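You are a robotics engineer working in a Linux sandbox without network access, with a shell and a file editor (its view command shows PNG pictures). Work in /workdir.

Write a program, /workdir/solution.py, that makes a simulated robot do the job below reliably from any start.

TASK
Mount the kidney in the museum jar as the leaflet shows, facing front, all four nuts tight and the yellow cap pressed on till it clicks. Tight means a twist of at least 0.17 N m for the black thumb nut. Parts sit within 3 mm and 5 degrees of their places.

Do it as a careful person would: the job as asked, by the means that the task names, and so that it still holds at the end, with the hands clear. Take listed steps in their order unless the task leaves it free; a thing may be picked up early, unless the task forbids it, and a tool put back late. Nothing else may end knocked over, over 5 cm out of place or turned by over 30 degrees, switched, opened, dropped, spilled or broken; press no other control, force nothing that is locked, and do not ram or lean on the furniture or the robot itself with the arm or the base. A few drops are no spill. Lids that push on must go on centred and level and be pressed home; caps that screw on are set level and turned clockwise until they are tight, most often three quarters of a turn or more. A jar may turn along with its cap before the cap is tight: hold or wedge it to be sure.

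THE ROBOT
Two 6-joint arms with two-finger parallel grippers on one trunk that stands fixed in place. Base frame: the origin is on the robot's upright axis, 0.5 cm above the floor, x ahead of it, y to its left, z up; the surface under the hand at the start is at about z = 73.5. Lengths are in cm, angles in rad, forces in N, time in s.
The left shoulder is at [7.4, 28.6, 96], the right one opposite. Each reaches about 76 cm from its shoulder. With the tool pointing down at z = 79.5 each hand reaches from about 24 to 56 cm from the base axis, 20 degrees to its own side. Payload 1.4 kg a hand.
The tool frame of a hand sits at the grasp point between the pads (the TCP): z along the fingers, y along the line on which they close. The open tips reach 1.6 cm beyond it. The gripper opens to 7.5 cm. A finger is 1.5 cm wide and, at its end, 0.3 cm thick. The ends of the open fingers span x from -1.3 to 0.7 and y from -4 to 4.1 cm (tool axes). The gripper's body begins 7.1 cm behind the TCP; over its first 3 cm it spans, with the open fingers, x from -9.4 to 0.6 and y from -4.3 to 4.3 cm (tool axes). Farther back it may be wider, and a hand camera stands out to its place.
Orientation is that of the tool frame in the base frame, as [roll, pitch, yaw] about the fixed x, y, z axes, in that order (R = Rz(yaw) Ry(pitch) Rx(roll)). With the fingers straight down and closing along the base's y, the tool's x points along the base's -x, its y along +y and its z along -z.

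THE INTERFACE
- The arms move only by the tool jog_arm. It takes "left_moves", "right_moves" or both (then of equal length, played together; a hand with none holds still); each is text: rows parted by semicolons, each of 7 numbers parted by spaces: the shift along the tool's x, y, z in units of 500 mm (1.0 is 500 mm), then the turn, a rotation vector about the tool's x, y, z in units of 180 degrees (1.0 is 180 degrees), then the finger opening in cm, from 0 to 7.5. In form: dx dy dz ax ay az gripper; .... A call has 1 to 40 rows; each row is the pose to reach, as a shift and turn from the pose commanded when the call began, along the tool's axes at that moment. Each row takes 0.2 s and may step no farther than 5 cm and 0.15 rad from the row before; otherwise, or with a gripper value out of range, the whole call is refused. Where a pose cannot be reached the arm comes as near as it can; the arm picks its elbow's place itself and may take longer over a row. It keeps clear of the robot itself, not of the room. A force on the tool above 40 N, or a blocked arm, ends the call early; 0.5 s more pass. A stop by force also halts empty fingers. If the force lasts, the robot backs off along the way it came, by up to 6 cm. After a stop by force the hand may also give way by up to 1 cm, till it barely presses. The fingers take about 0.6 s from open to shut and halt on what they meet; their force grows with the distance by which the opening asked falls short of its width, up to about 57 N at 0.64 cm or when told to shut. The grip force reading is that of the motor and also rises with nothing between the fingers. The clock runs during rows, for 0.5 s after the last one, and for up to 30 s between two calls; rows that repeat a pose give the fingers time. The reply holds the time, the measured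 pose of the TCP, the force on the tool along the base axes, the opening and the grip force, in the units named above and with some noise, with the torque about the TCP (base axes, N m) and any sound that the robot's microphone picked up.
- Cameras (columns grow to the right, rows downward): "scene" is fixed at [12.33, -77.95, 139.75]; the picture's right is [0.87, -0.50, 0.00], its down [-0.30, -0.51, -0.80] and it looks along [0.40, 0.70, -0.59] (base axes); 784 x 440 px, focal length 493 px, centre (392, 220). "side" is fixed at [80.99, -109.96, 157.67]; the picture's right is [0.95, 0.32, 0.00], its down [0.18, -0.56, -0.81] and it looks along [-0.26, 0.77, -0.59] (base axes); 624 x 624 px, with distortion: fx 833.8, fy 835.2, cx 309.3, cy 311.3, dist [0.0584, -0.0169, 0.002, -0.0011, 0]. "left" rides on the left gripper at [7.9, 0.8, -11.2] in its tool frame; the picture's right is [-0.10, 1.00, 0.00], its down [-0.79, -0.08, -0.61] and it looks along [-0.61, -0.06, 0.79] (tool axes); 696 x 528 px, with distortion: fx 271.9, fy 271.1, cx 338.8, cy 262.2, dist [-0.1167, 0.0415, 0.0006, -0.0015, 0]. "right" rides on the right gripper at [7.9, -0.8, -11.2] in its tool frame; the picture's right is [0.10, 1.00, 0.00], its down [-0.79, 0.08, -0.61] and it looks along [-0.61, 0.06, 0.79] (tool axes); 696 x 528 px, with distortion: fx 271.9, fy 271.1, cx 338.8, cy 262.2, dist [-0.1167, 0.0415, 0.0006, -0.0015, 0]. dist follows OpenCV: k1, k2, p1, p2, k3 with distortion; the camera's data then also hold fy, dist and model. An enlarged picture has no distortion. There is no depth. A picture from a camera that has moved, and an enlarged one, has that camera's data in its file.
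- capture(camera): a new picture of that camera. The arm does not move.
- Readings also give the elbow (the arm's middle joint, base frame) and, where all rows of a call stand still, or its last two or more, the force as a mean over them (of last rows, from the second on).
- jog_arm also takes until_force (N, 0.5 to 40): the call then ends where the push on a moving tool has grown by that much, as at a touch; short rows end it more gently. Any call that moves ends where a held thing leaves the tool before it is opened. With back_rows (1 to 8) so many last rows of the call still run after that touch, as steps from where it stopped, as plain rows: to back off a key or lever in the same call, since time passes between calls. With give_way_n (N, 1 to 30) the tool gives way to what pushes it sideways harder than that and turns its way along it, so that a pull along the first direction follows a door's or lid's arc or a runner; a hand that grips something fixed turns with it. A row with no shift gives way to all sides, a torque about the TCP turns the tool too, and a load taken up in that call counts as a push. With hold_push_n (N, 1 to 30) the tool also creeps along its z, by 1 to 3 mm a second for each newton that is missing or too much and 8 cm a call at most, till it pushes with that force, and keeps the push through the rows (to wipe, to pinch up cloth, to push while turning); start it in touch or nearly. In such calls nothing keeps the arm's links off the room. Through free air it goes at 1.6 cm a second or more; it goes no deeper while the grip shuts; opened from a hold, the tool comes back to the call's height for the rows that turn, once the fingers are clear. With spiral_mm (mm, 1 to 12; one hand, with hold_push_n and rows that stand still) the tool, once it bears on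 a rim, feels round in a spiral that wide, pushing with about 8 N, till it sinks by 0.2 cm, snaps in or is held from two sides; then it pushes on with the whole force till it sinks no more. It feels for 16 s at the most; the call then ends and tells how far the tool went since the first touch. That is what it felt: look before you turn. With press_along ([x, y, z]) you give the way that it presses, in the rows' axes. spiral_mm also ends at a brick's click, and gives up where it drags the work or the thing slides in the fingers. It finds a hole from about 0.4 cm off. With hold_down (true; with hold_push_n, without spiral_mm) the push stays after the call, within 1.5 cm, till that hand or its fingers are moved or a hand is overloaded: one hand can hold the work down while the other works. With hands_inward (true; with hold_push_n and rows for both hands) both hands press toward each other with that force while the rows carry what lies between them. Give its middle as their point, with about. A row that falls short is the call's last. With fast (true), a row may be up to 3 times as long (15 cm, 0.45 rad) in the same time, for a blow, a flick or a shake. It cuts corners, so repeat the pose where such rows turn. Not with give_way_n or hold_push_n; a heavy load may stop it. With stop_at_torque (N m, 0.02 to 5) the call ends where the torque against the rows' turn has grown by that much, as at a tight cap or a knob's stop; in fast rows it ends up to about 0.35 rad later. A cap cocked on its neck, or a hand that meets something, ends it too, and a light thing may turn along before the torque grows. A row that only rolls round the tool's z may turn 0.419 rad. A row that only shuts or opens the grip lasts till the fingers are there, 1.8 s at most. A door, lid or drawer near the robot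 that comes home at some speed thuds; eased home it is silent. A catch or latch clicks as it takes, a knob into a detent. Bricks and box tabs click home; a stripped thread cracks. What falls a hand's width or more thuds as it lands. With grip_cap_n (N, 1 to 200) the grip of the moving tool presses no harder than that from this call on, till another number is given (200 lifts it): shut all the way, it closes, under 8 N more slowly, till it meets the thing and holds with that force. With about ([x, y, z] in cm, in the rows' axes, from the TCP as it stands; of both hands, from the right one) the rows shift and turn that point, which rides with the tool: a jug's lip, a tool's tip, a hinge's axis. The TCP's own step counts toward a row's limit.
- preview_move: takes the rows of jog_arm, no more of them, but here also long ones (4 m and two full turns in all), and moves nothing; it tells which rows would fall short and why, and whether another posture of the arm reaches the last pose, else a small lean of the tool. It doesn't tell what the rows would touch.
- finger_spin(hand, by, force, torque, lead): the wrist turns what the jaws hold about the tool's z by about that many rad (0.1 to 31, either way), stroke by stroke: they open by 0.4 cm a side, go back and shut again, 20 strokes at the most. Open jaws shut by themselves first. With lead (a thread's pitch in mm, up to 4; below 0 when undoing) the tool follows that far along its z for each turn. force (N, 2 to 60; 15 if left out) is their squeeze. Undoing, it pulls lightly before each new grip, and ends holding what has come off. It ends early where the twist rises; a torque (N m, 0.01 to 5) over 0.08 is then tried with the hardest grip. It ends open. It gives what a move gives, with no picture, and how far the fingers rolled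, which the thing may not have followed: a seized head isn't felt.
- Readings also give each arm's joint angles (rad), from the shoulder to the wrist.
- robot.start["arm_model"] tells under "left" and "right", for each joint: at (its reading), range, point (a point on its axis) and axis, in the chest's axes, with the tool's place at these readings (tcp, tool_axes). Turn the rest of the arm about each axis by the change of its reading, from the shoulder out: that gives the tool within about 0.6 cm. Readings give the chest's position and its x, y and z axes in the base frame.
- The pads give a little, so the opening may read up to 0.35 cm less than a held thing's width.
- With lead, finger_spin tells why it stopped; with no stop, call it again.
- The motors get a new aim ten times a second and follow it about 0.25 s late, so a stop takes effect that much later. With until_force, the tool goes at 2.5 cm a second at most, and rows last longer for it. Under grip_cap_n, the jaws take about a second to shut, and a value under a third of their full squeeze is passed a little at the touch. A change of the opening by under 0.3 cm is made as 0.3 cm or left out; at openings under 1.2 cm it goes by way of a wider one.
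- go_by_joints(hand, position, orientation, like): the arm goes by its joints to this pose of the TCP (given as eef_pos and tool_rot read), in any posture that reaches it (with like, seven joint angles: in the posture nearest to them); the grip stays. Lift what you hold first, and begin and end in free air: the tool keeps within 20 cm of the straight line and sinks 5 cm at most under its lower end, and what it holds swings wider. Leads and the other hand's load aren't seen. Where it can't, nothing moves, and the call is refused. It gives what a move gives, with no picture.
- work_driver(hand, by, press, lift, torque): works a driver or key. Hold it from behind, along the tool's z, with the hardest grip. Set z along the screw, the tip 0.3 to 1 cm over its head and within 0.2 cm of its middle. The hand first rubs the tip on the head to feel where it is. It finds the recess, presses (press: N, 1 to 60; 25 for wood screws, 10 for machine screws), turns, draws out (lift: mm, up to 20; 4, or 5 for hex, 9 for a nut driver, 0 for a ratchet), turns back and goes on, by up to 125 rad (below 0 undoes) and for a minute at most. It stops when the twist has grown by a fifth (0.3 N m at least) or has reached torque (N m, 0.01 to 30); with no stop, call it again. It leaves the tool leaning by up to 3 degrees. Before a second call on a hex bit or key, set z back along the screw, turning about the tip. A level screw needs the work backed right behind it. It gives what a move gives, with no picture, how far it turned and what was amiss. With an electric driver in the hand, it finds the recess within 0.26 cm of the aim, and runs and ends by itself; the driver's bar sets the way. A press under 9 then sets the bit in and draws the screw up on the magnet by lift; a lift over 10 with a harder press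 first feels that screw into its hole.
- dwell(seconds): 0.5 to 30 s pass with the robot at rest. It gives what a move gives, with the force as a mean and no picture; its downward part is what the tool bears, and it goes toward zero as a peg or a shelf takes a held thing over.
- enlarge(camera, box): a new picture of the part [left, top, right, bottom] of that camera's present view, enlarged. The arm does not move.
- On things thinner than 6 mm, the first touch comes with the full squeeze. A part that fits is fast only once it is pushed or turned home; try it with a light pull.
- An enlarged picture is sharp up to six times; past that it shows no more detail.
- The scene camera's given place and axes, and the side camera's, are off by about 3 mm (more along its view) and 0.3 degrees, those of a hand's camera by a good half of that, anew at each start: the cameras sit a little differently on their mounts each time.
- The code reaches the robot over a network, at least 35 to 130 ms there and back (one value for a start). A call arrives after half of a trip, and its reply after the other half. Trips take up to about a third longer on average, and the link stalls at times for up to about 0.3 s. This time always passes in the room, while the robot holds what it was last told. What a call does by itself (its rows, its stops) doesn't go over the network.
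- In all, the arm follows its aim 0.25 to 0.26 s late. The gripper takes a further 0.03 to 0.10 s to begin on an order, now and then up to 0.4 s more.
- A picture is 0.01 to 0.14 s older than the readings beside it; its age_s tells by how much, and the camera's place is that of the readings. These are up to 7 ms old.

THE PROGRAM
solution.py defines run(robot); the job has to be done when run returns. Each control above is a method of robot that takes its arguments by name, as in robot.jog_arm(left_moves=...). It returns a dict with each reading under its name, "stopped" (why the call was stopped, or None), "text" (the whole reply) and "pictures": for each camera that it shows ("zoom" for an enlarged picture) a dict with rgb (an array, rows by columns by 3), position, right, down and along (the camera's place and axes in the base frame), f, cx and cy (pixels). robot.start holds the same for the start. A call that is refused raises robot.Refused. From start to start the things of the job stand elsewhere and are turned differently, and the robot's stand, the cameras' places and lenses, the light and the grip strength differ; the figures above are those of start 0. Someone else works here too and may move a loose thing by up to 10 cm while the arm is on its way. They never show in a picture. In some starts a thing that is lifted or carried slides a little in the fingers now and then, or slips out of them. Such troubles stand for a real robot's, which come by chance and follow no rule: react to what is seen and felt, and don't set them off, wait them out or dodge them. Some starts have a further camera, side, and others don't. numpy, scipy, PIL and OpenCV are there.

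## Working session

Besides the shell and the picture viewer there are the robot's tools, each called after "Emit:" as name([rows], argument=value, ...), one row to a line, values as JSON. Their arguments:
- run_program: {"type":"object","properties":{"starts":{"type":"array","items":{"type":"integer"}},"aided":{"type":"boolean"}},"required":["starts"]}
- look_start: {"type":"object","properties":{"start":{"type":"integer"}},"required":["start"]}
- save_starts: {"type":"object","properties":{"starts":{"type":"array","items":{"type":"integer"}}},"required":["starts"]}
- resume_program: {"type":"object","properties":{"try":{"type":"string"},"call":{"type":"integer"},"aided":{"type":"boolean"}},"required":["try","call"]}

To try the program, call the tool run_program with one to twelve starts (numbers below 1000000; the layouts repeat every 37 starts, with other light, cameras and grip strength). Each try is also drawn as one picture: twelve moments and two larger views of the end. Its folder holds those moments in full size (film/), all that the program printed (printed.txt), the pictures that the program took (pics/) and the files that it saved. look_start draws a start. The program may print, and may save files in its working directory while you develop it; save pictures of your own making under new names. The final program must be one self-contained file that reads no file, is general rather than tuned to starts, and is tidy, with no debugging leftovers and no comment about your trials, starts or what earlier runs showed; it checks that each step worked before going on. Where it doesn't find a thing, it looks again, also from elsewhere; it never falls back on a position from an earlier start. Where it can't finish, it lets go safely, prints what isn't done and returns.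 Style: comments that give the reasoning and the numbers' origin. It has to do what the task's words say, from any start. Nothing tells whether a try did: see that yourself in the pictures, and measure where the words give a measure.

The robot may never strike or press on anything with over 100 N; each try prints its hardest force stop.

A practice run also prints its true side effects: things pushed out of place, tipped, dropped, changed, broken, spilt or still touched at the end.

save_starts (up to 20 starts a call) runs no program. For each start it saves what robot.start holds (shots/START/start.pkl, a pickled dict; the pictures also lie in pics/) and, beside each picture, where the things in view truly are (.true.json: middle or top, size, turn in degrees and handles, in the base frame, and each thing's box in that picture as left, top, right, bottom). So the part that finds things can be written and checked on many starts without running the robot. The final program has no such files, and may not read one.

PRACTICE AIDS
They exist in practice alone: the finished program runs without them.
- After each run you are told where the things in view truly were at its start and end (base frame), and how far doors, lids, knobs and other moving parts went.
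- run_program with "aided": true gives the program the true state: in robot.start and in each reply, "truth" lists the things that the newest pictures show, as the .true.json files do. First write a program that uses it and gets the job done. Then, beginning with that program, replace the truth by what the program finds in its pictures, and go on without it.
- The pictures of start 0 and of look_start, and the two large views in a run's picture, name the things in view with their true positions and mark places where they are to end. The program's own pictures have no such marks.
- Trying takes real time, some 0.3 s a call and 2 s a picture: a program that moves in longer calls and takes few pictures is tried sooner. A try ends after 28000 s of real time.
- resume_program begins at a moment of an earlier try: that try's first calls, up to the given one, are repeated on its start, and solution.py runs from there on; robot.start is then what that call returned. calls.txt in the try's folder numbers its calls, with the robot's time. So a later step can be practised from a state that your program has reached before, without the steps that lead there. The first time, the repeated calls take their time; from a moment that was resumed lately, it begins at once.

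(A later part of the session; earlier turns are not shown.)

```bash
cd /workdir && cat p/5_bench.py p/6_hands.py
```

```text
# ---------------------------------------------------------------------------
# The bench: both arms, the things, and the ways between them.
# ---------------------------------------------------------------------------

def box_distance(points, boxes):
    """From each point to the nearest of some boxes; below zero inside one."""
    beyond = np.abs(points[..., None, :] - boxes.mean(2)) - (boxes[:, :, 1] - boxes[:, :, 0]) / 2
    return (norm(beyond.clip(0, None)) + beyond.max(-1).clip(None, 0)).min(-1)


def found(fits, alone=0.7):
    """Whether the fits of a thing in several views, best first, show that it is where it is believed to be."""
    return len(fits) > 0 and (fits[0] > alone or np.mean(fits[:2]) > 0.55)


def lying(thing, place, T):
    """The pose on the table of a round part that is turned like T, with its middle over a place."""
    return shift(*place - apply(T, [(0, 0, MIDDLE)])[0, :2], -apply(T, thing.shape.edges[:, :3])[:, 2].min()) @ T


class Bench:
    AMPLE = 6.0        # clearances aren't worked out beyond this
    # Between them, these poses of the hands show all of the table that they reach:
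    # x, y to the hand's own side, z, and the degrees by which it turns inward and leans.
    LOOKOUTS = ((31, 25, 110, 10, 27), (44, 24, 101, -5, 35), (40, 38, 103, 30, 35), (28, 25, 98, 25, 18),
                (32, 44, 101, -25, 22))

    def __init__(self, robot):
        self.robot = robot
        self.belief = belief = Belief()
        self.table = Frame(belief, shift(z=73.8), None, [0, 0, 0.9, 0, 0, 0])
        self.scene = Camera(robot, belief, "scene", None, np.eye(4), [0.3, 0.3, 0.5, 0.005, 0.005, 0.005])
        self.arms = self.left, self.right = [Arm(robot, belief, side, self.on_reply) for side in ("left", "right")]
        self.jar = Thing(belief, "jar", jar_shape())
        self.holder = Thing(belief, "holder", holder_shape())
        self.plate = Thing(belief, "blue plate", plate_shape())
        self.mount = Thing(belief, "kidney mount", mount_shape())
        self.gasket = Thing(belief, "gasket", gasket_shape())
        self.rest = Thing(belief, "gasket rest", rest_shape())
        self.lid = Thing(belief, "lid", lid_shape())
        self.cap = Thing(belief, "cap", cap_shape())
        self.nuts = [Thing(belief, "nut", nut_shape()) for _ in STUDS]
        self.things = [f for f in belief.frames if isinstance(f, Thing)]
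        # The two sheets stand loosely in the holder's slots.
        self.plate.put(self.holder, shift(0, 3.6, 0.78), [0.2, 0.07, 0, 0.02, 0, 0.008])
        self.mount.put(self.holder, shift(0, -2.37, 0.78) @ turn("x", 0.025), [0.2, 0.07, 0, 0.025, 0, 0.008])
        self.fits = {}         # for each camera and thing, how well its outline last fitted
        self.heard = ""
        self.upset = set()     # the parts that may no longer lie as they did at the start

    def on_reply(self, reply):
        for arm in self.arms:
            arm.take(reply)
        self.heard += reply["text"]

    def other(self, arm):
        return self.right if arm is self.left else self.left

    def eyes(self, arm):
        return [arm.camera, self.other(arm).camera, self.scene]

    def family(self, thing):
        """A thing and what rides on it."""
        return [t for t in self.things if t.known and thing in t.chain()]

    def group(self, thing):
        """The family of the thing that bears this one, or else its own."""
        return self.family(thing.parent if thing.parent in self.things else thing)

    # -- Room to move -------------------------------------------------------

    def room(self, arm, q, opening=None, ignoring=(), load=True):
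        """For each posture, the clearance from the table, the things and the robot itself."""
        middles, radii = arm.balls(q, opening, load)
        clear = np.full(middles.shape[:-1], self.AMPLE) + radii
        near = middles[..., 0] < BODY[:, 0].max() + clear
        clear[near] = np.minimum(clear[near], box_distance(middles[near], BODY))
        # Ignoring the table excuses only the fingers and their load, which are points.
        clear = np.minimum(clear, middles[..., 2] - self.table.pose[2, 3] + 9 * (radii == 0) * (self.table in ignoring))
        for thing in self.things:
            if thing.known and thing not in ignoring and thing is not arm.held:
                local, boxes = apply(inv(thing.pose), middles), thing.shape.boxes
                bounds = np.array([np.c_[boxes.min((0, 2)), boxes.max((0, 2))]])
                near = box_distance(local, bounds) < clear
                clear[near] = np.minimum(clear[near], box_distance(local[near], boxes))
        frames = links(q)
        folded = box_distance(apply(inv(frames[1]) @ frames[6], CAMERA_BALLS[:, :3]), UPPER_ARM) - CAMERA_BALLS[:, 3]
        clear = np.minimum((clear - radii).min(-1), folded.min(-1))
        other = self.other(arm)
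        return clear if other in ignoring else np.minimum(clear, self.apart(arm, q, other.q))

    def apart(self, arm, q, others):
        """The clearance between the arms, less the 3 cm that the robot wants between its own parts."""
        sets = []
        for a, postures in (arm, q), (self.other(arm), np.atleast_2d(others)):
            middles, radii = a.balls(postures, 7.5, load=False)
            keep = (radii > 0) | (np.arange(len(radii)) % 11 == 0)
            sets.append((middles[..., keep, :], radii[keep]))
        (mine, radii), (theirs, their_radii) = sets
        distance = cdist(mine.reshape(-1, 3), theirs.reshape(-1, 3)) - np.tile(their_radii, len(theirs))
        return (distance.min(1).reshape(mine.shape[:-1]) - radii).min(-1) - 3

    def route(self, arm, goal):
        """A short way to a posture that keeps 2 cm clear: straight, else by raised or drawn-in
        postures, else by paths that branch out at random from both ends."""
        def detours(q, scatter):
            T = arm.pose_at(q)
            inward, back = unit((arm.shoulder.pose - T)[:2, 3]), -unit(T[:2, 2])
            poses = [nudge(shift(*aside, up) @ T, scatter * self.belief.random.normal(size=6) * np.repeat([1, 0.08], 3))
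                     for aside in ((0, 0), 3 * back, 7 * inward, 16 * inward) for up in (0, 5, 11, 18, 26)]
            postures, ease = arm.solve(np.array(poses[1:]))
            return [p for p in postures[ease > 0.3] if self.room(arm, p) > 2] + [self.parking(arm)]

        def length(a, b):
            return np.abs(a - b) @ [40, 40, 30, 15, 12, 5]      # about the lever of each joint

        def free(a, b):
            key = a.tobytes() + b.tobytes()
            if key not in tried:
                along = np.linspace(0, 1, int(length(a, b) / 2.5) + 3)
                clear = self.room(arm, a + along[:, None] * (b - a))
                # Near an end that is itself close to something, it is enough not to come closer.
                needed = np.minimum(clear[0] + along * length(a, b) / 16, clear[-1] + (1 - along) * length(a, b) / 16)
                tried[key] = (clear > np.minimum(needed - 0.3, 2)).all()
            return tried[key]

        def open_path(path):
            return all(map(free, path, path[1:]))

        tried, starts, ends = {}, [[arm.q]], [[goal]]
        for scatter in [0] + [3] * 7:
            for paths in starts, ends:
                paths[:] = filter(open_path, paths)
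                path = paths[self.belief.random.integers(len(paths))]
                paths += [path + [q] for q in detours(path[-1], scatter)]
            ways = sorted(((a + b[::-1], a, b) for a in starts for b in ends),
                          key=lambda w: sum(map(length, w[0], w[0][1:])))
            budget = len(tried) + 200
            for way, a, b in ways:
                if len(tried) < budget and open_path(a) and open_path(b) and free(a[-1], b[-1]):
                    return way[1:]
        return None

    def travel(self, arm, T, later=()):
        """Through free air to T. The other arm makes way for that and for the poses that come later."""
        postures, ease = arm.solve(np.array([T, *later]))
        if ease[0] < 0.02:
            raise Trouble(f"the {arm.side} arm can't reach there")
        other, straight = self.other(arm), np.linspace(arm.q, postures[0], 12)[1:]
        way = self.apart(arm, np.vstack([straight, postures]), other.q).min() > 2 and self.route(arm, postures[0])
        if not way:
            self.park(other)
            way = self.route(arm, postures[0])
        if not way:
            raise Trouble(f"there is no clear way for the {arm.side} arm")
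        arm.follow(way, 2.5 if arm.held else 4.0)
        if arm.adrift:
            arm.tie()

    def parking(self, arm):
        T = shift(31, 42 * arm.outward, 105) @ leaning(25 * DEG * arm.outward, 35 * DEG)
        return inverse(inv(SHOULDERS[arm.side]) @ T)[0]

    def park(self, arm):
        """Out of the way. Rows are relative, so this also ties the command to a known pose again."""
        q = self.parking(arm)
        if np.abs(q - arm.told).max() > 1e-6:
            way = self.route(arm, q)
            if not way:
                raise Trouble(f"there is no clear way for the {arm.side} arm")
            arm.trim = np.zeros(6)
            arm.follow(way)
            arm.tie()

    # -- Looking ------------------------------------------------------------

    def watch(self, arm, points, across=None, later=(), slope=35 * DEG):
        """Bring an arm's camera to see these points from near by, down at about that slope, and if it
        can be, square to the direction `across`. It keeps clear of the other arm's later poses."""
        middle, size = points.mean(0), norm(np.ptp(points, axis=0))
        nearest = max(21, 1.4 * size)
        heading, dip, distance, skew = grid(np.arange(-130, 131, 10) * DEG, np.arange(12, 76, 9) * DEG,
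                                            nearest + np.array([0, 4, 9, 15, 23]), np.array([-28, 0, 28]) * DEG).T
        sight = np.c_[np.cos(heading) * np.cos(dip), np.sin(heading) * np.cos(dip), -np.sin(dip)]
        eyes = middle - sight * distance[:, None]
        # The part of the picture that the hand leaves free lies round 10 degrees over the tool's z.
        T = shift(*eyes.T) @ turn("z", heading + skew) @ turn("y", 100 * DEG + dip) @ shift(*-arm.camera.value[:3, 3])
        q, ease = arm.solve(T)
        merit = -distance / 20 - 1.5 * abs(dip - slope) - 0.5 * abs(skew) - 0.2 * np.abs(q - arm.q).max(1)
        if across is not None:
            merit -= 2.5 * (unit(sight[:, :2]) @ unit(across[:2])) ** 2
        other = self.other(arm)
        taken = np.vstack([other.q, *(other.solve(T)[0] for T in later)])
        best, seen = None, 0
        arm.tool.placed = arm.shoulder.placed = False
        for i in sorted(np.flatnonzero(ease > 0.8), key=lambda i: -merit[i]):
            if seen > 60 or best and best[0] > merit[i]:
                break
            if self.apart(arm, q[i], taken) > 2.5 and self.room(arm, q[i]) > 3:
                seen += 1
                worth = merit[i] - 3 * self.belief.hidden(eyes[i], points + 0.3 * unit(eyes[i] - points)).mean()
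                best = max(best, (worth, i)) if best else (worth, i)
        arm.tool.placed = arm.shoulder.placed = True
        way = best and self.route(arm, q[best[1]])
        if way:
            arm.follow(way)
        return bool(way)

    def pictures(self, cameras, things, points=None):
        """Views of some things, or of these points of them, by each camera that sees them."""
        self.on_reply(self.robot.dwell(seconds=0.5))
        if points is None:
            points = np.vstack([apply(t.pose, t.shape.points) for t in things])
        return [c.look(points, 0.6 + 2 * max(self.belief.doubt(t, c) for t in things))
                for c in cameras if c.sees(points + unit(c.pose[:3, 3] - points)).mean() > 0.15]

    def look(self, cameras, things, points=None):
        """Picture some things and fit them. Returns each one's fits, best first."""
        things = [t for t in things if t.tracked]
        fits = self.belief.observe(self.pictures(cameras, things, points), things)
        self.fits.update(fits)
        return {thing: sorted((fit for (_, t), fit in fits.items() if t is thing), reverse=True) for thing in things}

    def astray(self, camera, things):
        """Whether a camera should have seen some of these things and saw none: then the belief has it wrong."""
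        return max((self.fits[camera, thing] for thing in things if (camera, thing) in self.fits), default=1) < SEEN

    def confirm(self, wanted, cameras, points=None):
        """Make sure that things are about where they were believed to be. What stands on the
        table may have been nudged: if in doubt, look again more widely and with all cameras.
        Half the outline of a nut will then do: no more of it shows before the jar's black foot."""
        things = list(dict.fromkeys(t for thing in wanted for t in self.group(thing)))
        for chosen, nudged, least in (cameras, 0.04, 0.62), (self.eyes(self.left), 0.5, 0.47):
            saved = self.belief.save()
            for thing in things:
                if thing.parent is self.table:
                    thing.may_slide(nudged)
            fits = self.look(chosen, things, points)
            missing = [thing for thing in wanted if not found(fits[thing], least if thing in self.nuts else 0.62)]
            if not missing and not all(self.astray(camera, things) for camera in cameras):
                return
            self.belief.restore(saved)
        raise Trouble(f"I don't see the {(missing or wanted)[0].name} where it should be")

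    def lay(self, thing, place, yaw):
        """Suppose that a thing stands on the table about there. A flat part that has been upset
        may lie aslant, partly on something low."""
        aslant = thing in self.upset and not thing.round
        height = REST_HEIGHT * (0.5 if aslant else thing is self.gasket)
        thing.put(self.table, shift(*place[:2], height) @ turn("z", yaw), on_table(5, 0 if thing.round else 0.12))
        if aslant:
            thing.loosen([0, 0, 0.6, 0.1, 0.08, 0])

    def try_poses(self, thing, views, poses, spread, slid):
        """Of some rough poses of a thing on the table, take the one that explains the most edges."""
        saved, tries = self.belief.save(), []
        for T in poses:
            self.belief.restore(saved)
            thing.put(self.table, T, spread)
            thing.may_slide(slid)
            self.belief.observe(views, [thing])
            tries.append((self.belief.evidence, self.belief.save()))
        log('lies', np.array([t[0] for t in tries]))
        self.belief.restore(max(tries, key=lambda t: t[0])[1])

    def tell_lie(self, thing, cameras):
        """A round part may have landed upright, upside down or on its side."""
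        poses = [lying(thing, thing.value[:2, 3], turn("z", yaw) @ turn("y", tilt))
                 for yaw, tilt in [(0, 0), (0, np.pi), *grid(np.arange(8) * np.pi / 4, [np.pi / 2])]]
< truncated lines 270-477 >
... arm that holds it."""
        ease, arm, thing, grip = self.best_grip(fitting)
        log('grip', arm.side, ease, short(grip))
        if ease <= 0.1:
            raise Trouble(f"neither hand can bring the {thing.name} to the jar")
        self.take_up(arm, thing, grip, fitting)
        return arm

    def take_up(self, arm, thing, grip, fitting, heights=(RISE, 0.4)):
        """Come down on a part from above, looking from these heights, shut the fingers on it and lift it."""
        arm.fingers(fitting.width + self.SPARE)
        self.travel(arm, shift(z=self.RISE) @ thing.pose @ grip, [thing.pose @ grip])
        for height in heights:
            arm.settle(shift(z=height) @ thing.pose @ grip, within=0.12)
            self.confirm(self.group(thing)[:1], [arm.camera])
        arm.settle(thing.pose @ grip)
        T = inv(arm.pose) @ thing.pose
        self.pinch(arm, thing, fitting.width, fitting.force)
        log('shut', arm.width)
        self.landings = [(thing.parent, thing.value)]
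        thing.put(arm.tool, T, self.slip(thing))
        arm.held = thing
        arm.glide(shift(z=self.RISE) @ arm.pose, 1.0)

    def set_down(self, arm):
        """Put a held part back where it came from, and let go: only a little at first, lest it roll."""
        if arm.held:
            parent, T = self.landings[0]
            tool = parent.pose @ T @ inv(arm.held.value)
            self.travel(arm, shift(z=self.RISE) @ tool)
            arm.settle(shift(z=self.RISE) @ tool, within=0.12)
            arm.glide(tool, 0.7)
            arm.held.put(parent, T, self.slip(arm.held))
            arm.held = None
        for _ in range(2):
            arm.fingers(min(arm.width + 0.6, 7.5))
        self.withdraw(arm)

    def on_top(self, places):
        """Whether places lie where the kit is spread round the jar: inside the table's edges, short of the leaflet."""
        x, y = (places - self.jar.pose[:2, 3]).T
        return (-15 < x) & (x < 18) & (-33 < y) & (y < 25)

    def turning_place(self, arm, thing, leans, opening):
        """The free place, the heading and the leans at which a hand can tilt farthest."""
        places = grid(np.arange(34, 53, 3), np.arange(-40, 41, 5), np.arange(-180, 180, 20) * DEG)
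        places = places[self.on_top(places[:, :2])]
        x, y, heading = places.T[..., None]
        poses = self.table.pose @ shift(x, y, MIDDLE) @ leaning(heading, leans)
        fair = np.array([self.from_above(arm, thing, T, self.comfort(arm, T, opening, [thing], 0.5)) > self.EASY
                         for T in poses])
        best = (fair.sum(1) - norm(places[:, :2] - thing.pose[:2, 3]) / 30).argmax()
        return places[best, :2], places[best, 2], leans[fair[best]]

    def tip_up(self, thing, fitting):
        """Take up a round part that has fallen over, and set it down nearer to upright. Between its body
        meeting the table and its camera doing so, a hand tilts by just about a quarter turn."""
        axis, leans, options = thing.pose[:3, 2], np.arange(-34, 51, 6) * DEG, []
        headings = np.arange(24) * 15 * DEG if axis[2] < -0.7 else np.arctan2(axis[1], axis[0]) + np.array([0, np.pi])
        heading, lean = grid(headings, leans).T
        x, y, _ = apply(thing.pose, [(0, 0, MIDDLE)])[0]
        grips = inv(thing.pose) @ shift(x, y, self.table.pose[2, 3] + 1.0) @ leaning(heading, lean)
        for arm in self.arms:
            ease = self.ease_of_taking(arm, thing, replace(fitting, grips=grips))
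            place, yaw, last_leans = self.turning_place(arm, thing, leans, fitting.width + self.SPARE)
            for i in np.flatnonzero(ease > 0.3):
                for T in leaning(yaw, last_leans) @ inv(grips[i]):
                    tilt = np.arctan2(norm(T[:2, 2]), T[2, 2])
                    quarters = round(tilt / (np.pi / 2))
                    askew = abs(tilt - quarters * np.pi / 2)
                    if askew < (17 if quarters else 28) * DEG:      # it then falls onto that side
                        options.append((quarters + askew - 0.05 * min(ease[i], 3), arm, grips[i], place, T))
        if not options:
            raise Trouble(f"neither hand can set the {thing.name} upright")
        _, arm, grip, place, T = min(options, key=lambda option: option[0])
        log('tip', thing.name, arm.side, short(thing.pose @ grip), short(T))
        self.take_up(arm, thing, grip, fitting, [self.RISE])
        self.landings = [(self.table, lying(thing, place, T))]
        self.set_down(arm)
        thing.placed = False
        self.survey([thing])

    def edge_grips(self, fitting):
        """The best ways to take a fallen sheet so that it can be fitted, each as (merit, arm, flip, grip,
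        slant). The plate is alike every way up. To clear the table, the hand may come aslant to the sheet."""
        sheet, opening = fitting.things[0], fitting.width + 1.5
        pitch, roll = grid(np.arange(-36, 37, 12) * DEG, np.arange(-15, 16, 15) * DEG).T
        slants = shift(*PAD) @ turn("x", pitch) @ turn("z", roll) @ inv(shift(*PAD))
        for arm in self.arms:
            at_jar = self.ease_at_jar(arm, fitting, self.jar.pose, self.holder.pose)
            for flip in SHEET_FLIPS[:4 if sheet is self.plate else 1]:
                poses = edging(sheet.pose @ flip, fitting.grips[:, None], slants, np.reshape([0, 1.7, 0], (3, 1, 1)))
                poses[2] = shift(z=2 * self.RISE) @ poses[2]
                q, ease = arm.solve(poses)
                ease = np.minimum(ease.min(0), at_jar[:, None])
                i, j = np.nonzero(ease > 0.3)
                if len(i):
                    room = self.room(arm, q[:2, i, j], opening, [sheet, self.other(arm)]).min(0)
                    merit = np.minimum(ease[i, j], 4 * room).clip(None, 1.5) - 1.5 * np.hypot(pitch, roll)[j]
                    k = np.where(room > 0, merit, -np.inf).argmax()
                    if room[k] > 0:
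                        yield merit[k] - 0.15 * fitting.free, arm, flip, fitting.grips[i[k]], slants[j[k]]

    def raise_sheet(self, fittings):
        """Take up a fallen sheet by an edge that stands free, in the best grip of some fittings. It is held
        lightly till it has swung square to the fingers, lest it be levered against the table."""
        sheet, width, force = fittings[0].things[0], fittings[0].width, fittings[0].force
        options = [option for fitting in fittings for option in self.edge_grips(fitting)]
        if not options:
            raise Trouble(f"the {sheet.name} has fallen so that the fingers can't get at it")
        _, arm, flip, grip, slant = max(options, key=lambda option: option[0])
        log('raise', _, arm.side, short(flip), short(grip), short(slant))
        sheet.put(self.table, sheet.value @ flip, self.slip(sheet))
        arm.fingers(width + 1.5)
        self.travel(arm, shift(z=2) @ edging(sheet.pose, grip, slant, 1.7), [sheet.pose @ grip @ slant])
        for back in 1.7, 1.0, 0:
            self.confirm([sheet], self.eyes(arm))
            arm.settle(edging(sheet.pose, grip, slant, back), within=0.1)
        self.pinch(arm, sheet, width, 15, more=1.0)
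        log('shut', arm.width)
        sheet.put(arm.tool, inv(grip), 3 * self.slip(sheet))
        arm.held, self.landings = sheet, [(self.table, inv(self.table.pose) @ sheet.pose)]
        arm.back_off(shift(z=2 * self.RISE) @ arm.pose)
        self.pinch(arm, sheet, width, force)
        log('shut', arm.width)
        self.confirm([sheet], self.eyes(arm))
        log('in hand', short(inv(sheet.value)))

    def slip(self, thing):
        """How far a thing may shift and turn in the fingers unnoticed. A sheet stays flat between them."""
        if thing in (self.plate, self.mount):
            return np.array([0.2, 0.06, 0.2, 0.012, 0.04, 0.01])
        return np.array([0.2, 0.2, 0.2, 0.04, 0.04, 0 if thing.round else 0.04])

    def offset(self, thing, seat):
        """How far a thing is shifted and turned from its seat on the jar."""
        return gap(self.jar.pose @ seat, thing.pose)

    def over(self, arm, seat, height):
        """The tool pose that holds the thing at a height over its seat."""
        return self.jar.pose @ shift(z=height) @ seat @ inv(arm.held.value)

    def inspect(self, arm, thing, seat, fitting):
        """Look at a part and at the top of the jar round its seat."""
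        around = np.vstack([apply(self.jar.pose @ seat @ shift(*d), fitting.keys)
                            for d in grid(both(1.5), both(1.5), fitting.entry + np.array([-2.5, 0.5]))])
        self.confirm([thing, self.jar], self.eyes(arm), np.vstack([around, apply(thing.pose, thing.shape.points)]))
        log('inspect', self.offset(thing, seat) * [1, 1, 1, 57, 57, 57], 'doubt %.3f' % self.belief.doubt(thing, self.jar, fitting.keys))

    def align(self, arm, seat, fitting, height, within):
        """By sight, bring the key points of the held part to a height straight over their places."""
        thing, keys = arm.held, fitting.keys
        for _ in range(4):
            arm.settle(self.over(arm, seat, height), apply(thing.value, keys), within)
            thing.loosen(self.slip(thing) / 4)
            self.inspect(arm, thing, seat, fitting)
            miss = apply(inv(self.jar.pose @ seat) @ thing.pose, keys) - keys
            if norm(miss[:, :2]).max() < 2 * within and abs(miss[:, 2] - height).max() < 0.25:
                return

    def lower(self, arm, seat, fitting):
        """Lower the held part by steps, and tell whether it came all the way. The arm is soft, so a part
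        that catches merely stays behind; it is then rubbed lightly toward its place till it sinks."""
        thing, height = arm.held, fitting.entry
        while height > fitting.free - 0.2:
            height = max(height - (0.35 if height > fitting.entry - 1.3 else 1.2), fitting.free - 0.2)
            arm.kick(self.over(arm, seat, height))
            log('lower %.2f' % height, self.offset(thing, seat) * [1, 1, 1, 57, 57, 57])
            for rubs in range(6):
                x, y, z = self.offset(thing, seat)[:3]
                if z < max(height, fitting.free) + 0.3:
                    break
                if rubs == 5:      # when nearly down, the fingertips have met the jar: the part drops the rest
                    return z < min(fitting.free + 1, fitting.entry - 1.3)
                arm.kick(self.over(arm, seat @ shift(-0.6 * x, -0.6 * y), z), [0, 0, -0.7 - 0.15 * rubs])
                log('  rub', self.offset(thing, seat) * [1, 1, 1, 57, 57, 57])
        return True

    def place(self, arm, fitting):
        """Put the held part on its seat and let go. The arm trembles by about a millimetre as it
        moves, which is as much as the parts allow: one that catches is lifted and tried again."""
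        thing = arm.held
        ease = np.min([self.comfort(arm, self.over(arm, fitting.seats, fitting.entry + 1.5)),
                       self.comfort(arm, self.over(arm, fitting.seats, fitting.free), spare=-0.6)], 0)
        seat = fitting.seats[ease.argmax()]
        self.landings[1:] = [(self.jar, shift(z=fitting.rest) @ seat)]
        later = [self.over(arm, seat, height) for height in (fitting.entry, fitting.free)]
        self.travel(arm, self.over(arm, seat, fitting.entry + 1.5), later)
        mouth = apply(self.jar.pose @ shift(z=fitting.entry) @ seat, fitting.keys)
        self.watch(self.other(arm), np.vstack([mouth + d for d in grid(both(0.8), both(0.8), [0.3])]),
                   mouth.mean(0) - arm.camera.pose[:3, 3], later, (15 if thing.round else 30) * DEG)
        self.align(arm, seat, fitting, fitting.entry + 1.0, 0.15)
        for _ in range(8):
            self.align(arm, seat, fitting, fitting.entry + 0.3, 0.08)
            arm.settle(self.over(arm, seat, fitting.entry + 0.3), apply(thing.value, fitting.keys), 0.07)
            if self.lower(arm, seat, fitting):
                break
            arm.glide(self.over(arm, seat, fitting.entry + 0.4))
            thing.loosen(self.slip(thing))
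        else:
            raise Trouble(f"the {thing.name} won't go down")
        arm.fingers(fitting.width + 0.65)
        thing.put(*self.landings[1], [0.05, 0.05, 0.3, 0.02, 0.02, 0 if thing.round else 0.01])
        arm.held = None
        self.withdraw(arm)
        self.inspect(arm, thing, seat, fitting)

    def point_at(self, thing, spot, grips, opening, force):
        """Bring a hand just over a spot on a thing, in one of some poses round it, such that it can press
        down there with a force. Returns the arm, and the pose at which it touches."""
        def at_spot():
            return shift(*apply(thing.pose, [spot])[0])

        poses, options = at_spot() @ grips, []
        for arm in self.arms:
            q = arm.solve(poses)[0]
            told = q + [arm.wind_up(posture, [0, 0, -force]) for posture in q]
            ease = np.min([self.comfort(arm, shift(z=1.5) @ poses, opening, spare=0.5), arm.solve(arm.pose_at(told))[1],
                           self.comfort(arm, poses, opening, self.things)], 0)
            merit = merit_of(grips, self.from_above(arm, thing, poses, ease))
            options.append((merit.max(), arm, grips[merit.argmax()]))
        merit, arm, grip = max(options, key=lambda option: option[0])
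        if merit == -np.inf:
            raise Trouble(f"neither hand can press on the {thing.name}")
        arm.fingers(opening, 20)
        self.travel(arm, shift(z=1.5) @ at_spot() @ grip)
        for cameras in self.eyes(arm), [arm.camera]:
            self.confirm([thing], cameras)
            arm.settle(shift(z=0.4) @ at_spot() @ grip, [inv(grip)[:3, 3]])
        return arm, at_spot() @ grip

    def press(self, thing, fitting, spot, most):
        """Press down on a spot of a part, harder and harder till it snaps home or the force is at
        its most, then see where it sits. Tells whether it snapped."""
        arm, tool = self.point_at(thing, spot, round_grips(PAD_HEIGHT - 0.15), 0, most)
        self.heard, force, snapped = "", 0, False
        for height in 0.3, 0.2, 0.12, 0.05:      # a knock could make it latch before it is all the way down
            arm.kick(shift(z=height) @ tool)
        while force < most and not snapped and norm((tool - arm.pose)[:2, 3]) < 0.8:
            force += 2
            arm.kick(tool, [0, 0, -force])
            snapped = bool(re.search("snap|click", self.heard))
            log('press', force, (arm.pose - tool)[:3, 3], arm.force)
        self.withdraw(arm)
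        thing.loosen(self.slip(thing))
        self.inspect(arm, thing, fitting.seats[0], fitting)
        return snapped

    def withdraw(self, arm):
        """Lift a hand out from among the things: straight up if it can, else drawing back as well."""
        back = unit((arm.shoulder.pose - arm.pose)[:2, 3])
        poses = np.array([shift(*back * b, up) @ arm.pose for up in (self.RISE, 2) for b in (0, 0.7, -0.7, 2, -2)])
        arm.back_off(poses[arm.solve(poses)[1].clip(None, 0.1).argmax()])
```

Emit:
run_program(starts=[141,142,143,145,146,147,148,149])

```text
start 141: the program ran to its end; ended at 402 s after 384 calls; force stops 0; side effects: none; picture: runs/070_start141/film.png
truly, at the start (base frame, cm): blue backing plate middle [65.8, 11.9, 80.9], turned -104.0 degrees; kidney mount middle [59.0, 13.6, 80.9], turned -104.0 degrees; red fibre gasket middle [42.6, 16.4, 76.1], turned -108.0 degrees; clear jar lid middle [57.3, -30.6, 75.9], turned -33.0 degrees; black thumb nut middle [37.1, -18.3, 75.2], turned 17.0 degrees; black thumb nut middle [31.7, -27.8, 75.2], turned -35.0 degrees; black thumb nut middle [42.0, -21.2, 75.2], turned -7.0 degrees; black thumb nut middle [37.1, -31.4, 75.2], turned 107.0 degrees; yellow filler cap middle [29.7, -33.5, 75.3], turned 103.0 degrees; museum jar middle [51.9, -6.8, 82.9], turned -97.0 degrees; gasket rest middle [42.6, 16.4, 75.2], turned -108.0 degrees
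truly, at the end (base frame, cm): blue backing plate middle [53.1, -6.7, 82.3], turned -89.0 degrees; kidney mount middle [54.7, 10.6, 76.8], turned -75.0 degrees; red fibre gasket middle [42.4, 16.0, 76.1], turned -103.0 degrees; clear jar lid middle [57.3, -30.6, 75.9], turned -33.0 degrees; black thumb nut middle [37.1, -18.3, 75.2], turned 17.0 degrees; black thumb nut middle [31.7, -27.8, 75.2], turned -35.0 degrees; black thumb nut middle [42.0, -21.2, 75.2], turned -7.0 degrees; black thumb nut middle [37.1, -31.4, 75.2], turned 107.0 degrees; yellow filler cap middle [29.7, -33.5, 75.3], turned 103.0 degrees; gasket rest middle [41.7, 17.0, 75.2], turned -112.0 degrees; museum jar middle [51.1, -6.8, 82.9], turned -89.0 degrees
drop kidney mount
Mishap: test drop
Mishap: the left arm stopped in row 1 (left hand): the held thing left the tool; the commanded pose is now the measured one
Mishap: the fingers shut to 0.00 cm on the kidney mount
Mishap: the fingers shut to 0.00 cm on the kidney mount
Mishap: the kidney mount has fallen so that the fingers can't get at it
FAILED the kidney mount in the front groove

start 142: the program ran to its end; ended at 634 s after 569 calls; force stops 0; side effects: none; picture: runs/070_start142/film.png
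truly, at the start (base frame, cm): blue backing plate middle [67.3, 15.9, 79.9], turned -91.0 degrees; kidney mount middle [60.3, 16.0, 79.9], turned -91.0 degrees; red fibre gasket middle [48.1, 22.0, 75.1], turned -114.0 degrees; clear jar lid middle [56.1, -36.0, 74.9], turned -16.0 degrees; black thumb nut middle [43.8, -15.2, 74.2], turned -34.0 degrees; black thumb nut middle [50.6, -21.8, 74.2], turned -52.0 degrees; black thumb nut middle [56.2, -23.5, 74.2], turned 17.0 degrees; black thumb nut middle [39.1, -19.7, 74.2], turned -43.0 degrees; yellow filler cap middle [44.5, -47.0, 74.3], turned -95.0 degrees; gasket rest middle [48.1, 22.0, 74.2], turned -114.0 degrees; museum jar middle [55.7, -8.2, 81.9], turned -102.0 degrees; molar tooth middle [48.6, -67.3, 76.8], turned -102.0 degrees; incisor tooth middle [47.3, -73.0, 77.1], turned -102.0 degrees; canine tooth middle [55.0, -68.7, 77.4], turned -102.0 degrees; premolar tooth middle [46.1, -78.6, 77.0], turned -102.0 degrees
truly, at the end (base frame, cm): blue backing plate middle [56.5, -8.1, 81.3], turned -82.0 degrees; kidney mount middle [54.0, -8.5, 81.3], turned -82.0 degrees; red fibre gasket middle [54.6, -8.3, 87.7], turned -82.0 degrees; clear jar lid middle [56.1, -36.0, 74.9], turned -16.0 degrees; black thumb nut middle [43.8, -15.2, 74.2], turned -34.0 degrees; black thumb nut middle [50.6, -21.8, 74.2], turned -52.0 degrees; black thumb nut middle [56.2, -23.5, 74.2], turned 17.0 degrees; black thumb nut middle [39.1, -19.7, 74.2], turned -43.0 degrees; yellow filler cap middle [44.5, -47.0, 74.3], turned -95.0 degrees; museum jar middle [54.6, -8.3, 81.9], turned -82.0 degrees; plate holder middle [63.6, 16.2, 75.2], turned -90.0 degrees; gasket rest middle [48.1, 22.0, 74.2], turned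 -114.0 degrees
drop blue plate
Mishap: test drop

start 143: the program ran to its end; ended at 336 s after 321 calls; force stops 0; side effects: none; picture: runs/070_start143/film.png
truly, at the start (base frame, cm): blue backing plate middle [59.5, 24.6, 80.7], turned -124.0 degrees; kidney mount middle [53.6, 28.6, 80.7], turned -124.0 degrees; red fibre gasket middle [36.1, 23.7, 75.9], turned -71.0 degrees; clear jar lid middle [60.3, -27.8, 75.7], turned -72.0 degrees; black thumb nut middle [40.3, -8.4, 75.0], turned -9.0 degrees; black thumb nut middle [34.8, -21.9, 75.0], turned 36.0 degrees; black thumb nut middle [35.0, -12.2, 75.0], turned -152.0 degrees; black thumb nut middle [42.2, -16.3, 75.0], turned -25.0 degrees; yellow filler cap middle [47.6, -24.1, 75.1], turned 167.0 degrees; gasket rest middle [36.1, 23.7, 75.0], turned -71.0 degrees; museum jar middle [50.7, 2.9, 82.7], turned -85.0 degrees; plate holder middle [56.5, 26.6, 76.0], turned -124.0 degrees; molar tooth middle [61.2, -55.7, 77.6], turned -85.0 degrees; incisor tooth middle [61.7, -61.5, 77.9], turned -85.0 degrees
truly, at the end (base frame, cm): blue backing plate middle [52.7, 3.1, 82.1], turned -85.0 degrees; kidney mount middle [44.0, 32.6, 75.7], turned -162.0 degrees; red fibre gasket middle [35.9, 23.8, 75.9], turned -70.0 degrees; clear jar lid middle [60.3, -27.8, 75.7], turned -72.0 degrees; black thumb nut middle [40.3, -8.4, 75.0], turned -9.0 degrees; black thumb nut middle [34.8, -21.9, 75.0], turned 36.0 degrees; black thumb nut middle [35.0, -12.2, 75.0], turned -152.0 degrees; black thumb nut middle [42.2, -16.3, 75.0], turned -25.0 degrees; yellow filler cap middle [47.6, -24.1, 75.1], turned 167.0 degrees; gasket rest middle [36.0, 23.6, 75.0], turned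 -71.0 degrees; plate holder middle [54.4, 24.6, 76.0], turned -83.0 degrees; museum jar middle [50.7, 2.9, 82.7], turned -85.0 degrees
drop kidney mount
Mishap: test drop
Mishap: the kidney mount has fallen so that the fingers can't get at it
Mishap: the kidney mount has fallen so that the fingers can't get at it
Mishap: the kidney mount has fallen so that the fingers can't get at it
Mishap: the kidney mount has fallen so that the fingers can't get at it
FAILED the kidney mount in the front groove

start 145: the program ran to its end; ended at 772 s after 669 calls; force stops 0; side effects: jar gasket on the floor; picture: runs/070_start145/film.png
truly, at the start (base frame, cm): blue backing plate middle [63.0, 29.5, 79.6], turned -122.0 degrees; kidney mount middle [57.0, 33.3, 79.6], turned -122.0 degrees; red fibre gasket middle [40.7, 30.8, 74.8], turned -109.0 degrees; clear jar lid middle [59.4, -26.8, 74.7], turned 88.0 degrees; black thumb nut middle [35.1, -2.8, 73.9], turned -8.0 degrees; black thumb nut middle [48.6, -16.4, 73.9], turned -4.0 degrees; black thumb nut middle [49.1, -9.8, 73.9], turned 5.0 degrees; black thumb nut middle [40.7, -10.8, 73.9], turned -33.0 degrees; yellow filler cap middle [30.1, -29.0, 74.0], turned 42.0 degrees; museum jar middle [52.4, 6.2, 81.6], turned -94.0 degrees; gasket rest middle [40.7, 30.8, 73.9], turned -109.0 degrees; molar tooth middle [54.0, -53.3, 76.5], turned -94.0 degrees; incisor tooth middle [53.6, -59.1, 76.8], turned -94.0 degrees; canine tooth middle [60.6, -53.8, 77.1], turned -94.0 degrees; tooth holder middle [56.7, -62.3, 75.0], turned -94.0 degrees; molar tooth middle [60.2, -59.6, 76.5], turned -94.0 degrees
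truly, at the end (base frame, cm): blue backing plate middle [54.3, 6.2, 81.0], turned -94.0 degrees; kidney mount middle [50.2, 30.2, 74.3], turned -45.0 degrees; red fibre gasket middle [-65.8, 55.3, -0.6], turned 159.0 degrees; clear jar lid middle [59.4, -26.8, 74.7], turned 88.0 degrees; black thumb nut middle [35.1, -2.8, 73.9], turned -8.0 degrees; black thumb nut middle [48.6, -16.4, 73.9], turned -4.0 degrees; black thumb nut middle [49.1, -9.8, 73.9], turned 5.0 degrees; black thumb nut middle [40.7, -10.8, 73.9], turned -33.0 degrees; yellow filler cap middle [30.1, -29.0, 74.0], turned 42.0 degrees; gasket rest middle [40.7, 30.8, 73.9], turned -109.0 degrees; molar tooth middle [54.0, -53.3, 76.5], turned -94.0 degrees; incisor tooth middle [53.6, -59.1, 76.8], turned -94.0 degrees; premolar tooth middle [53.3, -64.9, 76.7], turned -94.0 degrees; canine tooth middle [60.6, -53.8, 77.1], turned -94.0 degrees; plate holder middle [58.3, 37.3, 74.9], turned -58.0 degrees; molar tooth middle [60.2, -59.6, 76.5], turned -94.0 degrees
Mishap: there is no clear way for the left arm
drop kidney mount
Mishap: test drop
Mishap: I can't find the gasket
Mishap: I can't find the gasket
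Mishap: I can't find the gasket
Mishap: I can't find the gasket
FAILED the kidney mount in the front groove

start 146: the program ran to its end; ended at 436 s after 369 calls; force stops 0; side effects: none; picture: runs/070_start146/film.png
truly, at the start (base frame, cm): blue backing plate middle [70.1, 36.6, 80.4], turned -64.0 degrees; kidney mount middle [63.7, 33.6, 80.3], turned -64.0 degrees; red fibre gasket middle [47.1, 37.7, 75.6], turned -66.0 degrees; clear jar lid middle [64.0, -17.4, 75.4], turned 84.0 degrees; black thumb nut middle [37.7, -3.4, 74.7], turned 20.0 degrees; black thumb nut middle [43.2, -2.1, 74.7], turned -28.0 degrees; black thumb nut middle [42.8, 6.5, 74.7], turned 13.0 degrees; black thumb nut middle [46.7, -13.6, 74.7], turned -25.0 degrees; yellow filler cap middle [44.9, -27.2, 74.8], turned -36.0 degrees; gasket rest middle [47.1, 37.7, 74.7], turned -66.0 degrees; molar tooth middle [66.1, -48.6, 77.3], turned -87.0 degrees
truly, at the end (base frame, cm): blue backing plate middle [60.1, 6.5, 81.8], turned -102.0 degrees; kidney mount middle [69.1, 20.8, 75.6], turned -12.0 degrees; red fibre gasket middle [47.1, 37.7, 75.6], turned -66.0 degrees; clear jar lid middle [64.0, -17.4, 75.4], turned 84.0 degrees; black thumb nut middle [37.7, -3.4, 74.7], turned 20.0 degrees; black thumb nut middle [43.2, -2.1, 74.7], turned -28.0 degrees; black thumb nut middle [42.8, 6.5, 74.7], turned 13.0 degrees; black thumb nut middle [46.7, -13.6, 74.7], turned -25.0 degrees; yellow filler cap middle [44.9, -27.2, 74.8], turned -36.0 degrees; gasket rest middle [47.1, 37.7, 74.7], turned -66.0 degrees; museum jar middle [58.2, 6.8, 82.3], turned -102.0 degrees
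drop kidney mount
Mishap: test drop
Mishap: the left arm stopped in row 2 (left hand): the held thing left the tool; the commanded pose is now the measured one
Mishap: the kidney mount has fallen so that the fingers can't get at it
Mishap: the kidney mount has fallen so that the fingers can't get at it
Mishap: the kidney mount has fallen so that the fingers can't get at it
FAILED the kidney mount in the front groove

start 147: the program ran to its end; ended at 296 s after 270 calls; force stops 0; side effects: none; picture: runs/070_start147/film.png
truly, at the start (base frame, cm): blue backing plate middle [70.4, 21.0, 81.2], turned -112.0 degrees; kidney mount middle [63.8, 23.6, 81.1], turned -112.0 degrees; red fibre gasket middle [43.6, 31.1, 76.4], turned -127.0 degrees; clear jar lid middle [54.6, -20.6, 76.2], turned 76.0 degrees; black thumb nut middle [40.4, 0.3, 75.5], turned 7.0 degrees; black thumb nut middle [43.5, -25.7, 75.5], turned -130.0 degrees; black thumb nut middle [38.2, -7.0, 75.5], turned -42.0 degrees; black thumb nut middle [44.0, -15.1, 75.5], turned -101.0 degrees; yellow filler cap middle [37.4, -33.6, 75.6], turned 112.0 degrees; museum jar middle [53.6, 3.4, 83.1], turned -95.0 degrees; gasket rest middle [43.6, 31.1, 75.5], turned -127.0 degrees
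truly, at the end (base frame, cm): blue backing plate middle [66.7, 10.9, 76.9], turned -85.0 degrees; kidney mount middle [62.8, 20.4, 81.2], turned -60.0 degrees; red fibre gasket middle [43.6, 31.1, 76.4], turned -127.0 degrees; clear jar lid middle [54.6, -20.6, 76.2], turned 76.0 degrees; black thumb nut middle [40.4, 0.3, 75.5], turned 7.0 degrees; black thumb nut middle [43.5, -25.7, 75.5], turned -130.0 degrees; black thumb nut middle [38.2, -7.0, 75.5], turned -42.0 degrees; black thumb nut middle [44.0, -15.1, 75.5], turned -101.0 degrees; yellow filler cap middle [37.4, -33.6, 75.6], turned 112.0 degrees; gasket rest middle [43.6, 31.1, 75.5], turned -127.0 degrees; museum jar middle [53.6, 3.4, 83.1], turned -95.0 degrees
Mishap: the left arm stopped in row 10 (left hand): the held thing left the tool; the commanded pose is now the measured one
Mishap: the blue plate has fallen so that the fingers can't get at it
Mishap: the blue plate has fallen so that the fingers can't get at it
Mishap: the blue plate has fallen so that the fingers can't get at it
Mishap: the blue plate has fallen so that the fingers can't get at it
FAILED the blue plate in the rear groove

start 148: the program ran to its end; ended at 422 s after 360 calls; force stops 0; side effects: none; picture: runs/070_start148/film.png
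truly, at the start (base frame, cm): blue backing plate middle [73.2, 9.0, 79.7], turned -118.0 degrees; kidney mount middle [67.0, 12.3, 79.7], turned -118.0 degrees; red fibre gasket middle [43.6, 21.0, 74.9], turned -111.0 degrees; clear jar lid middle [54.9, -39.5, 74.7], turned 77.0 degrees; black thumb nut middle [39.3, -16.7, 74.0], turned 158.0 degrees; black thumb nut middle [35.1, -21.5, 74.0], turned 26.0 degrees; black thumb nut middle [45.5, -19.0, 74.0], turned -27.0 degrees; black thumb nut middle [44.5, -24.4, 74.0], turned 146.0 degrees; yellow filler cap middle [35.7, -38.6, 74.1], turned -18.0 degrees; museum jar middle [50.3, -6.7, 81.6], turned -96.0 degrees; gasket rest middle [43.6, 21.0, 74.0], turned -111.0 degrees
truly, at the end (base frame, cm): blue backing plate middle [52.2, -6.9, 81.1], turned -96.0 degrees; kidney mount middle [49.7, -6.6, 81.1], turned -96.0 degrees; red fibre gasket middle [50.3, -6.7, 87.5], turned -96.0 degrees; clear jar lid middle [54.9, -39.5, 74.7], turned 77.0 degrees; black thumb nut middle [39.3, -16.7, 74.0], turned 158.0 degrees; black thumb nut middle [35.1, -21.5, 74.0], turned 26.0 degrees; black thumb nut middle [45.5, -19.0, 74.0], turned -27.0 degrees; black thumb nut middle [44.5, -24.4, 74.0], turned 146.0 degrees; yellow filler cap middle [35.7, -38.6, 74.1], turned -18.0 degrees; museum jar middle [50.3, -6.7, 81.6], turned -96.0 degrees; gasket rest middle [43.6, 21.0, 74.0], turned -111.0 degrees; plate holder middle [70.1, 10.6, 75.0], turned -118.0 degrees; leaflet middle [82.7, -30.7, 86.5], turned -103.0 degrees
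drop blue plate
Mishap: test drop

start 149: the program ran to its end; ended at 165 s after 201 calls; force stops 0; side effects: none; picture: runs/070_start149/film.png
truly, at the start (base frame, cm): blue backing plate middle [60.4, 19.0, 80.9], turned -66.0 degrees; kidney mount middle [53.9, 16.1, 80.9], turned -66.0 degrees; red fibre gasket middle [38.1, 20.3, 76.1], turned -87.0 degrees; clear jar lid middle [65.1, -30.7, 75.9], turned 169.0 degrees; black thumb nut middle [34.9, -16.2, 75.2], turned 149.0 degrees; black thumb nut middle [40.0, -24.8, 75.2], turned -8.0 degrees; black thumb nut middle [47.5, -26.7, 75.2], turned -2.0 degrees; black thumb nut middle [43.7, -30.6, 75.2], turned -1.0 degrees; yellow filler cap middle [51.1, -34.7, 75.3], turned 16.0 degrees; gasket rest middle [38.1, 20.3, 75.2], turned -87.0 degrees
truly, at the end (base frame, cm): blue backing plate middle [67.7, 23.5, 75.2], turned -53.0 degrees; kidney mount middle [53.9, 16.1, 80.9], turned -66.0 degrees; red fibre gasket middle [38.1, 20.3, 76.1], turned -87.0 degrees; clear jar lid middle [65.1, -30.7, 75.9], turned 169.0 degrees; black thumb nut middle [34.9, -16.2, 75.2], turned 149.0 degrees; black thumb nut middle [40.0, -24.8, 75.2], turned -8.0 degrees; black thumb nut middle [47.5, -26.7, 75.2], turned -2.0 degrees; black thumb nut middle [43.7, -30.6, 75.2], turned -1.0 degrees; yellow filler cap middle [51.1, -34.7, 75.3], turned 16.0 degrees; gasket rest middle [38.1, 20.3, 75.2], turned -87.0 degrees; museum jar middle [53.6, -7.4, 82.8], turned -79.0 degrees
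drop blue plate
Mishap: test drop
Mishap: the blue plate has fallen so that the fingers can't get at it
Mishap: the blue plate has fallen so that the fingers can't get at it
Mishap: the blue plate has fallen so that the fingers can't get at it
Mishap: the blue plate has fallen so that the fingers can't get at it
FAILED the blue plate in the rear groove
```

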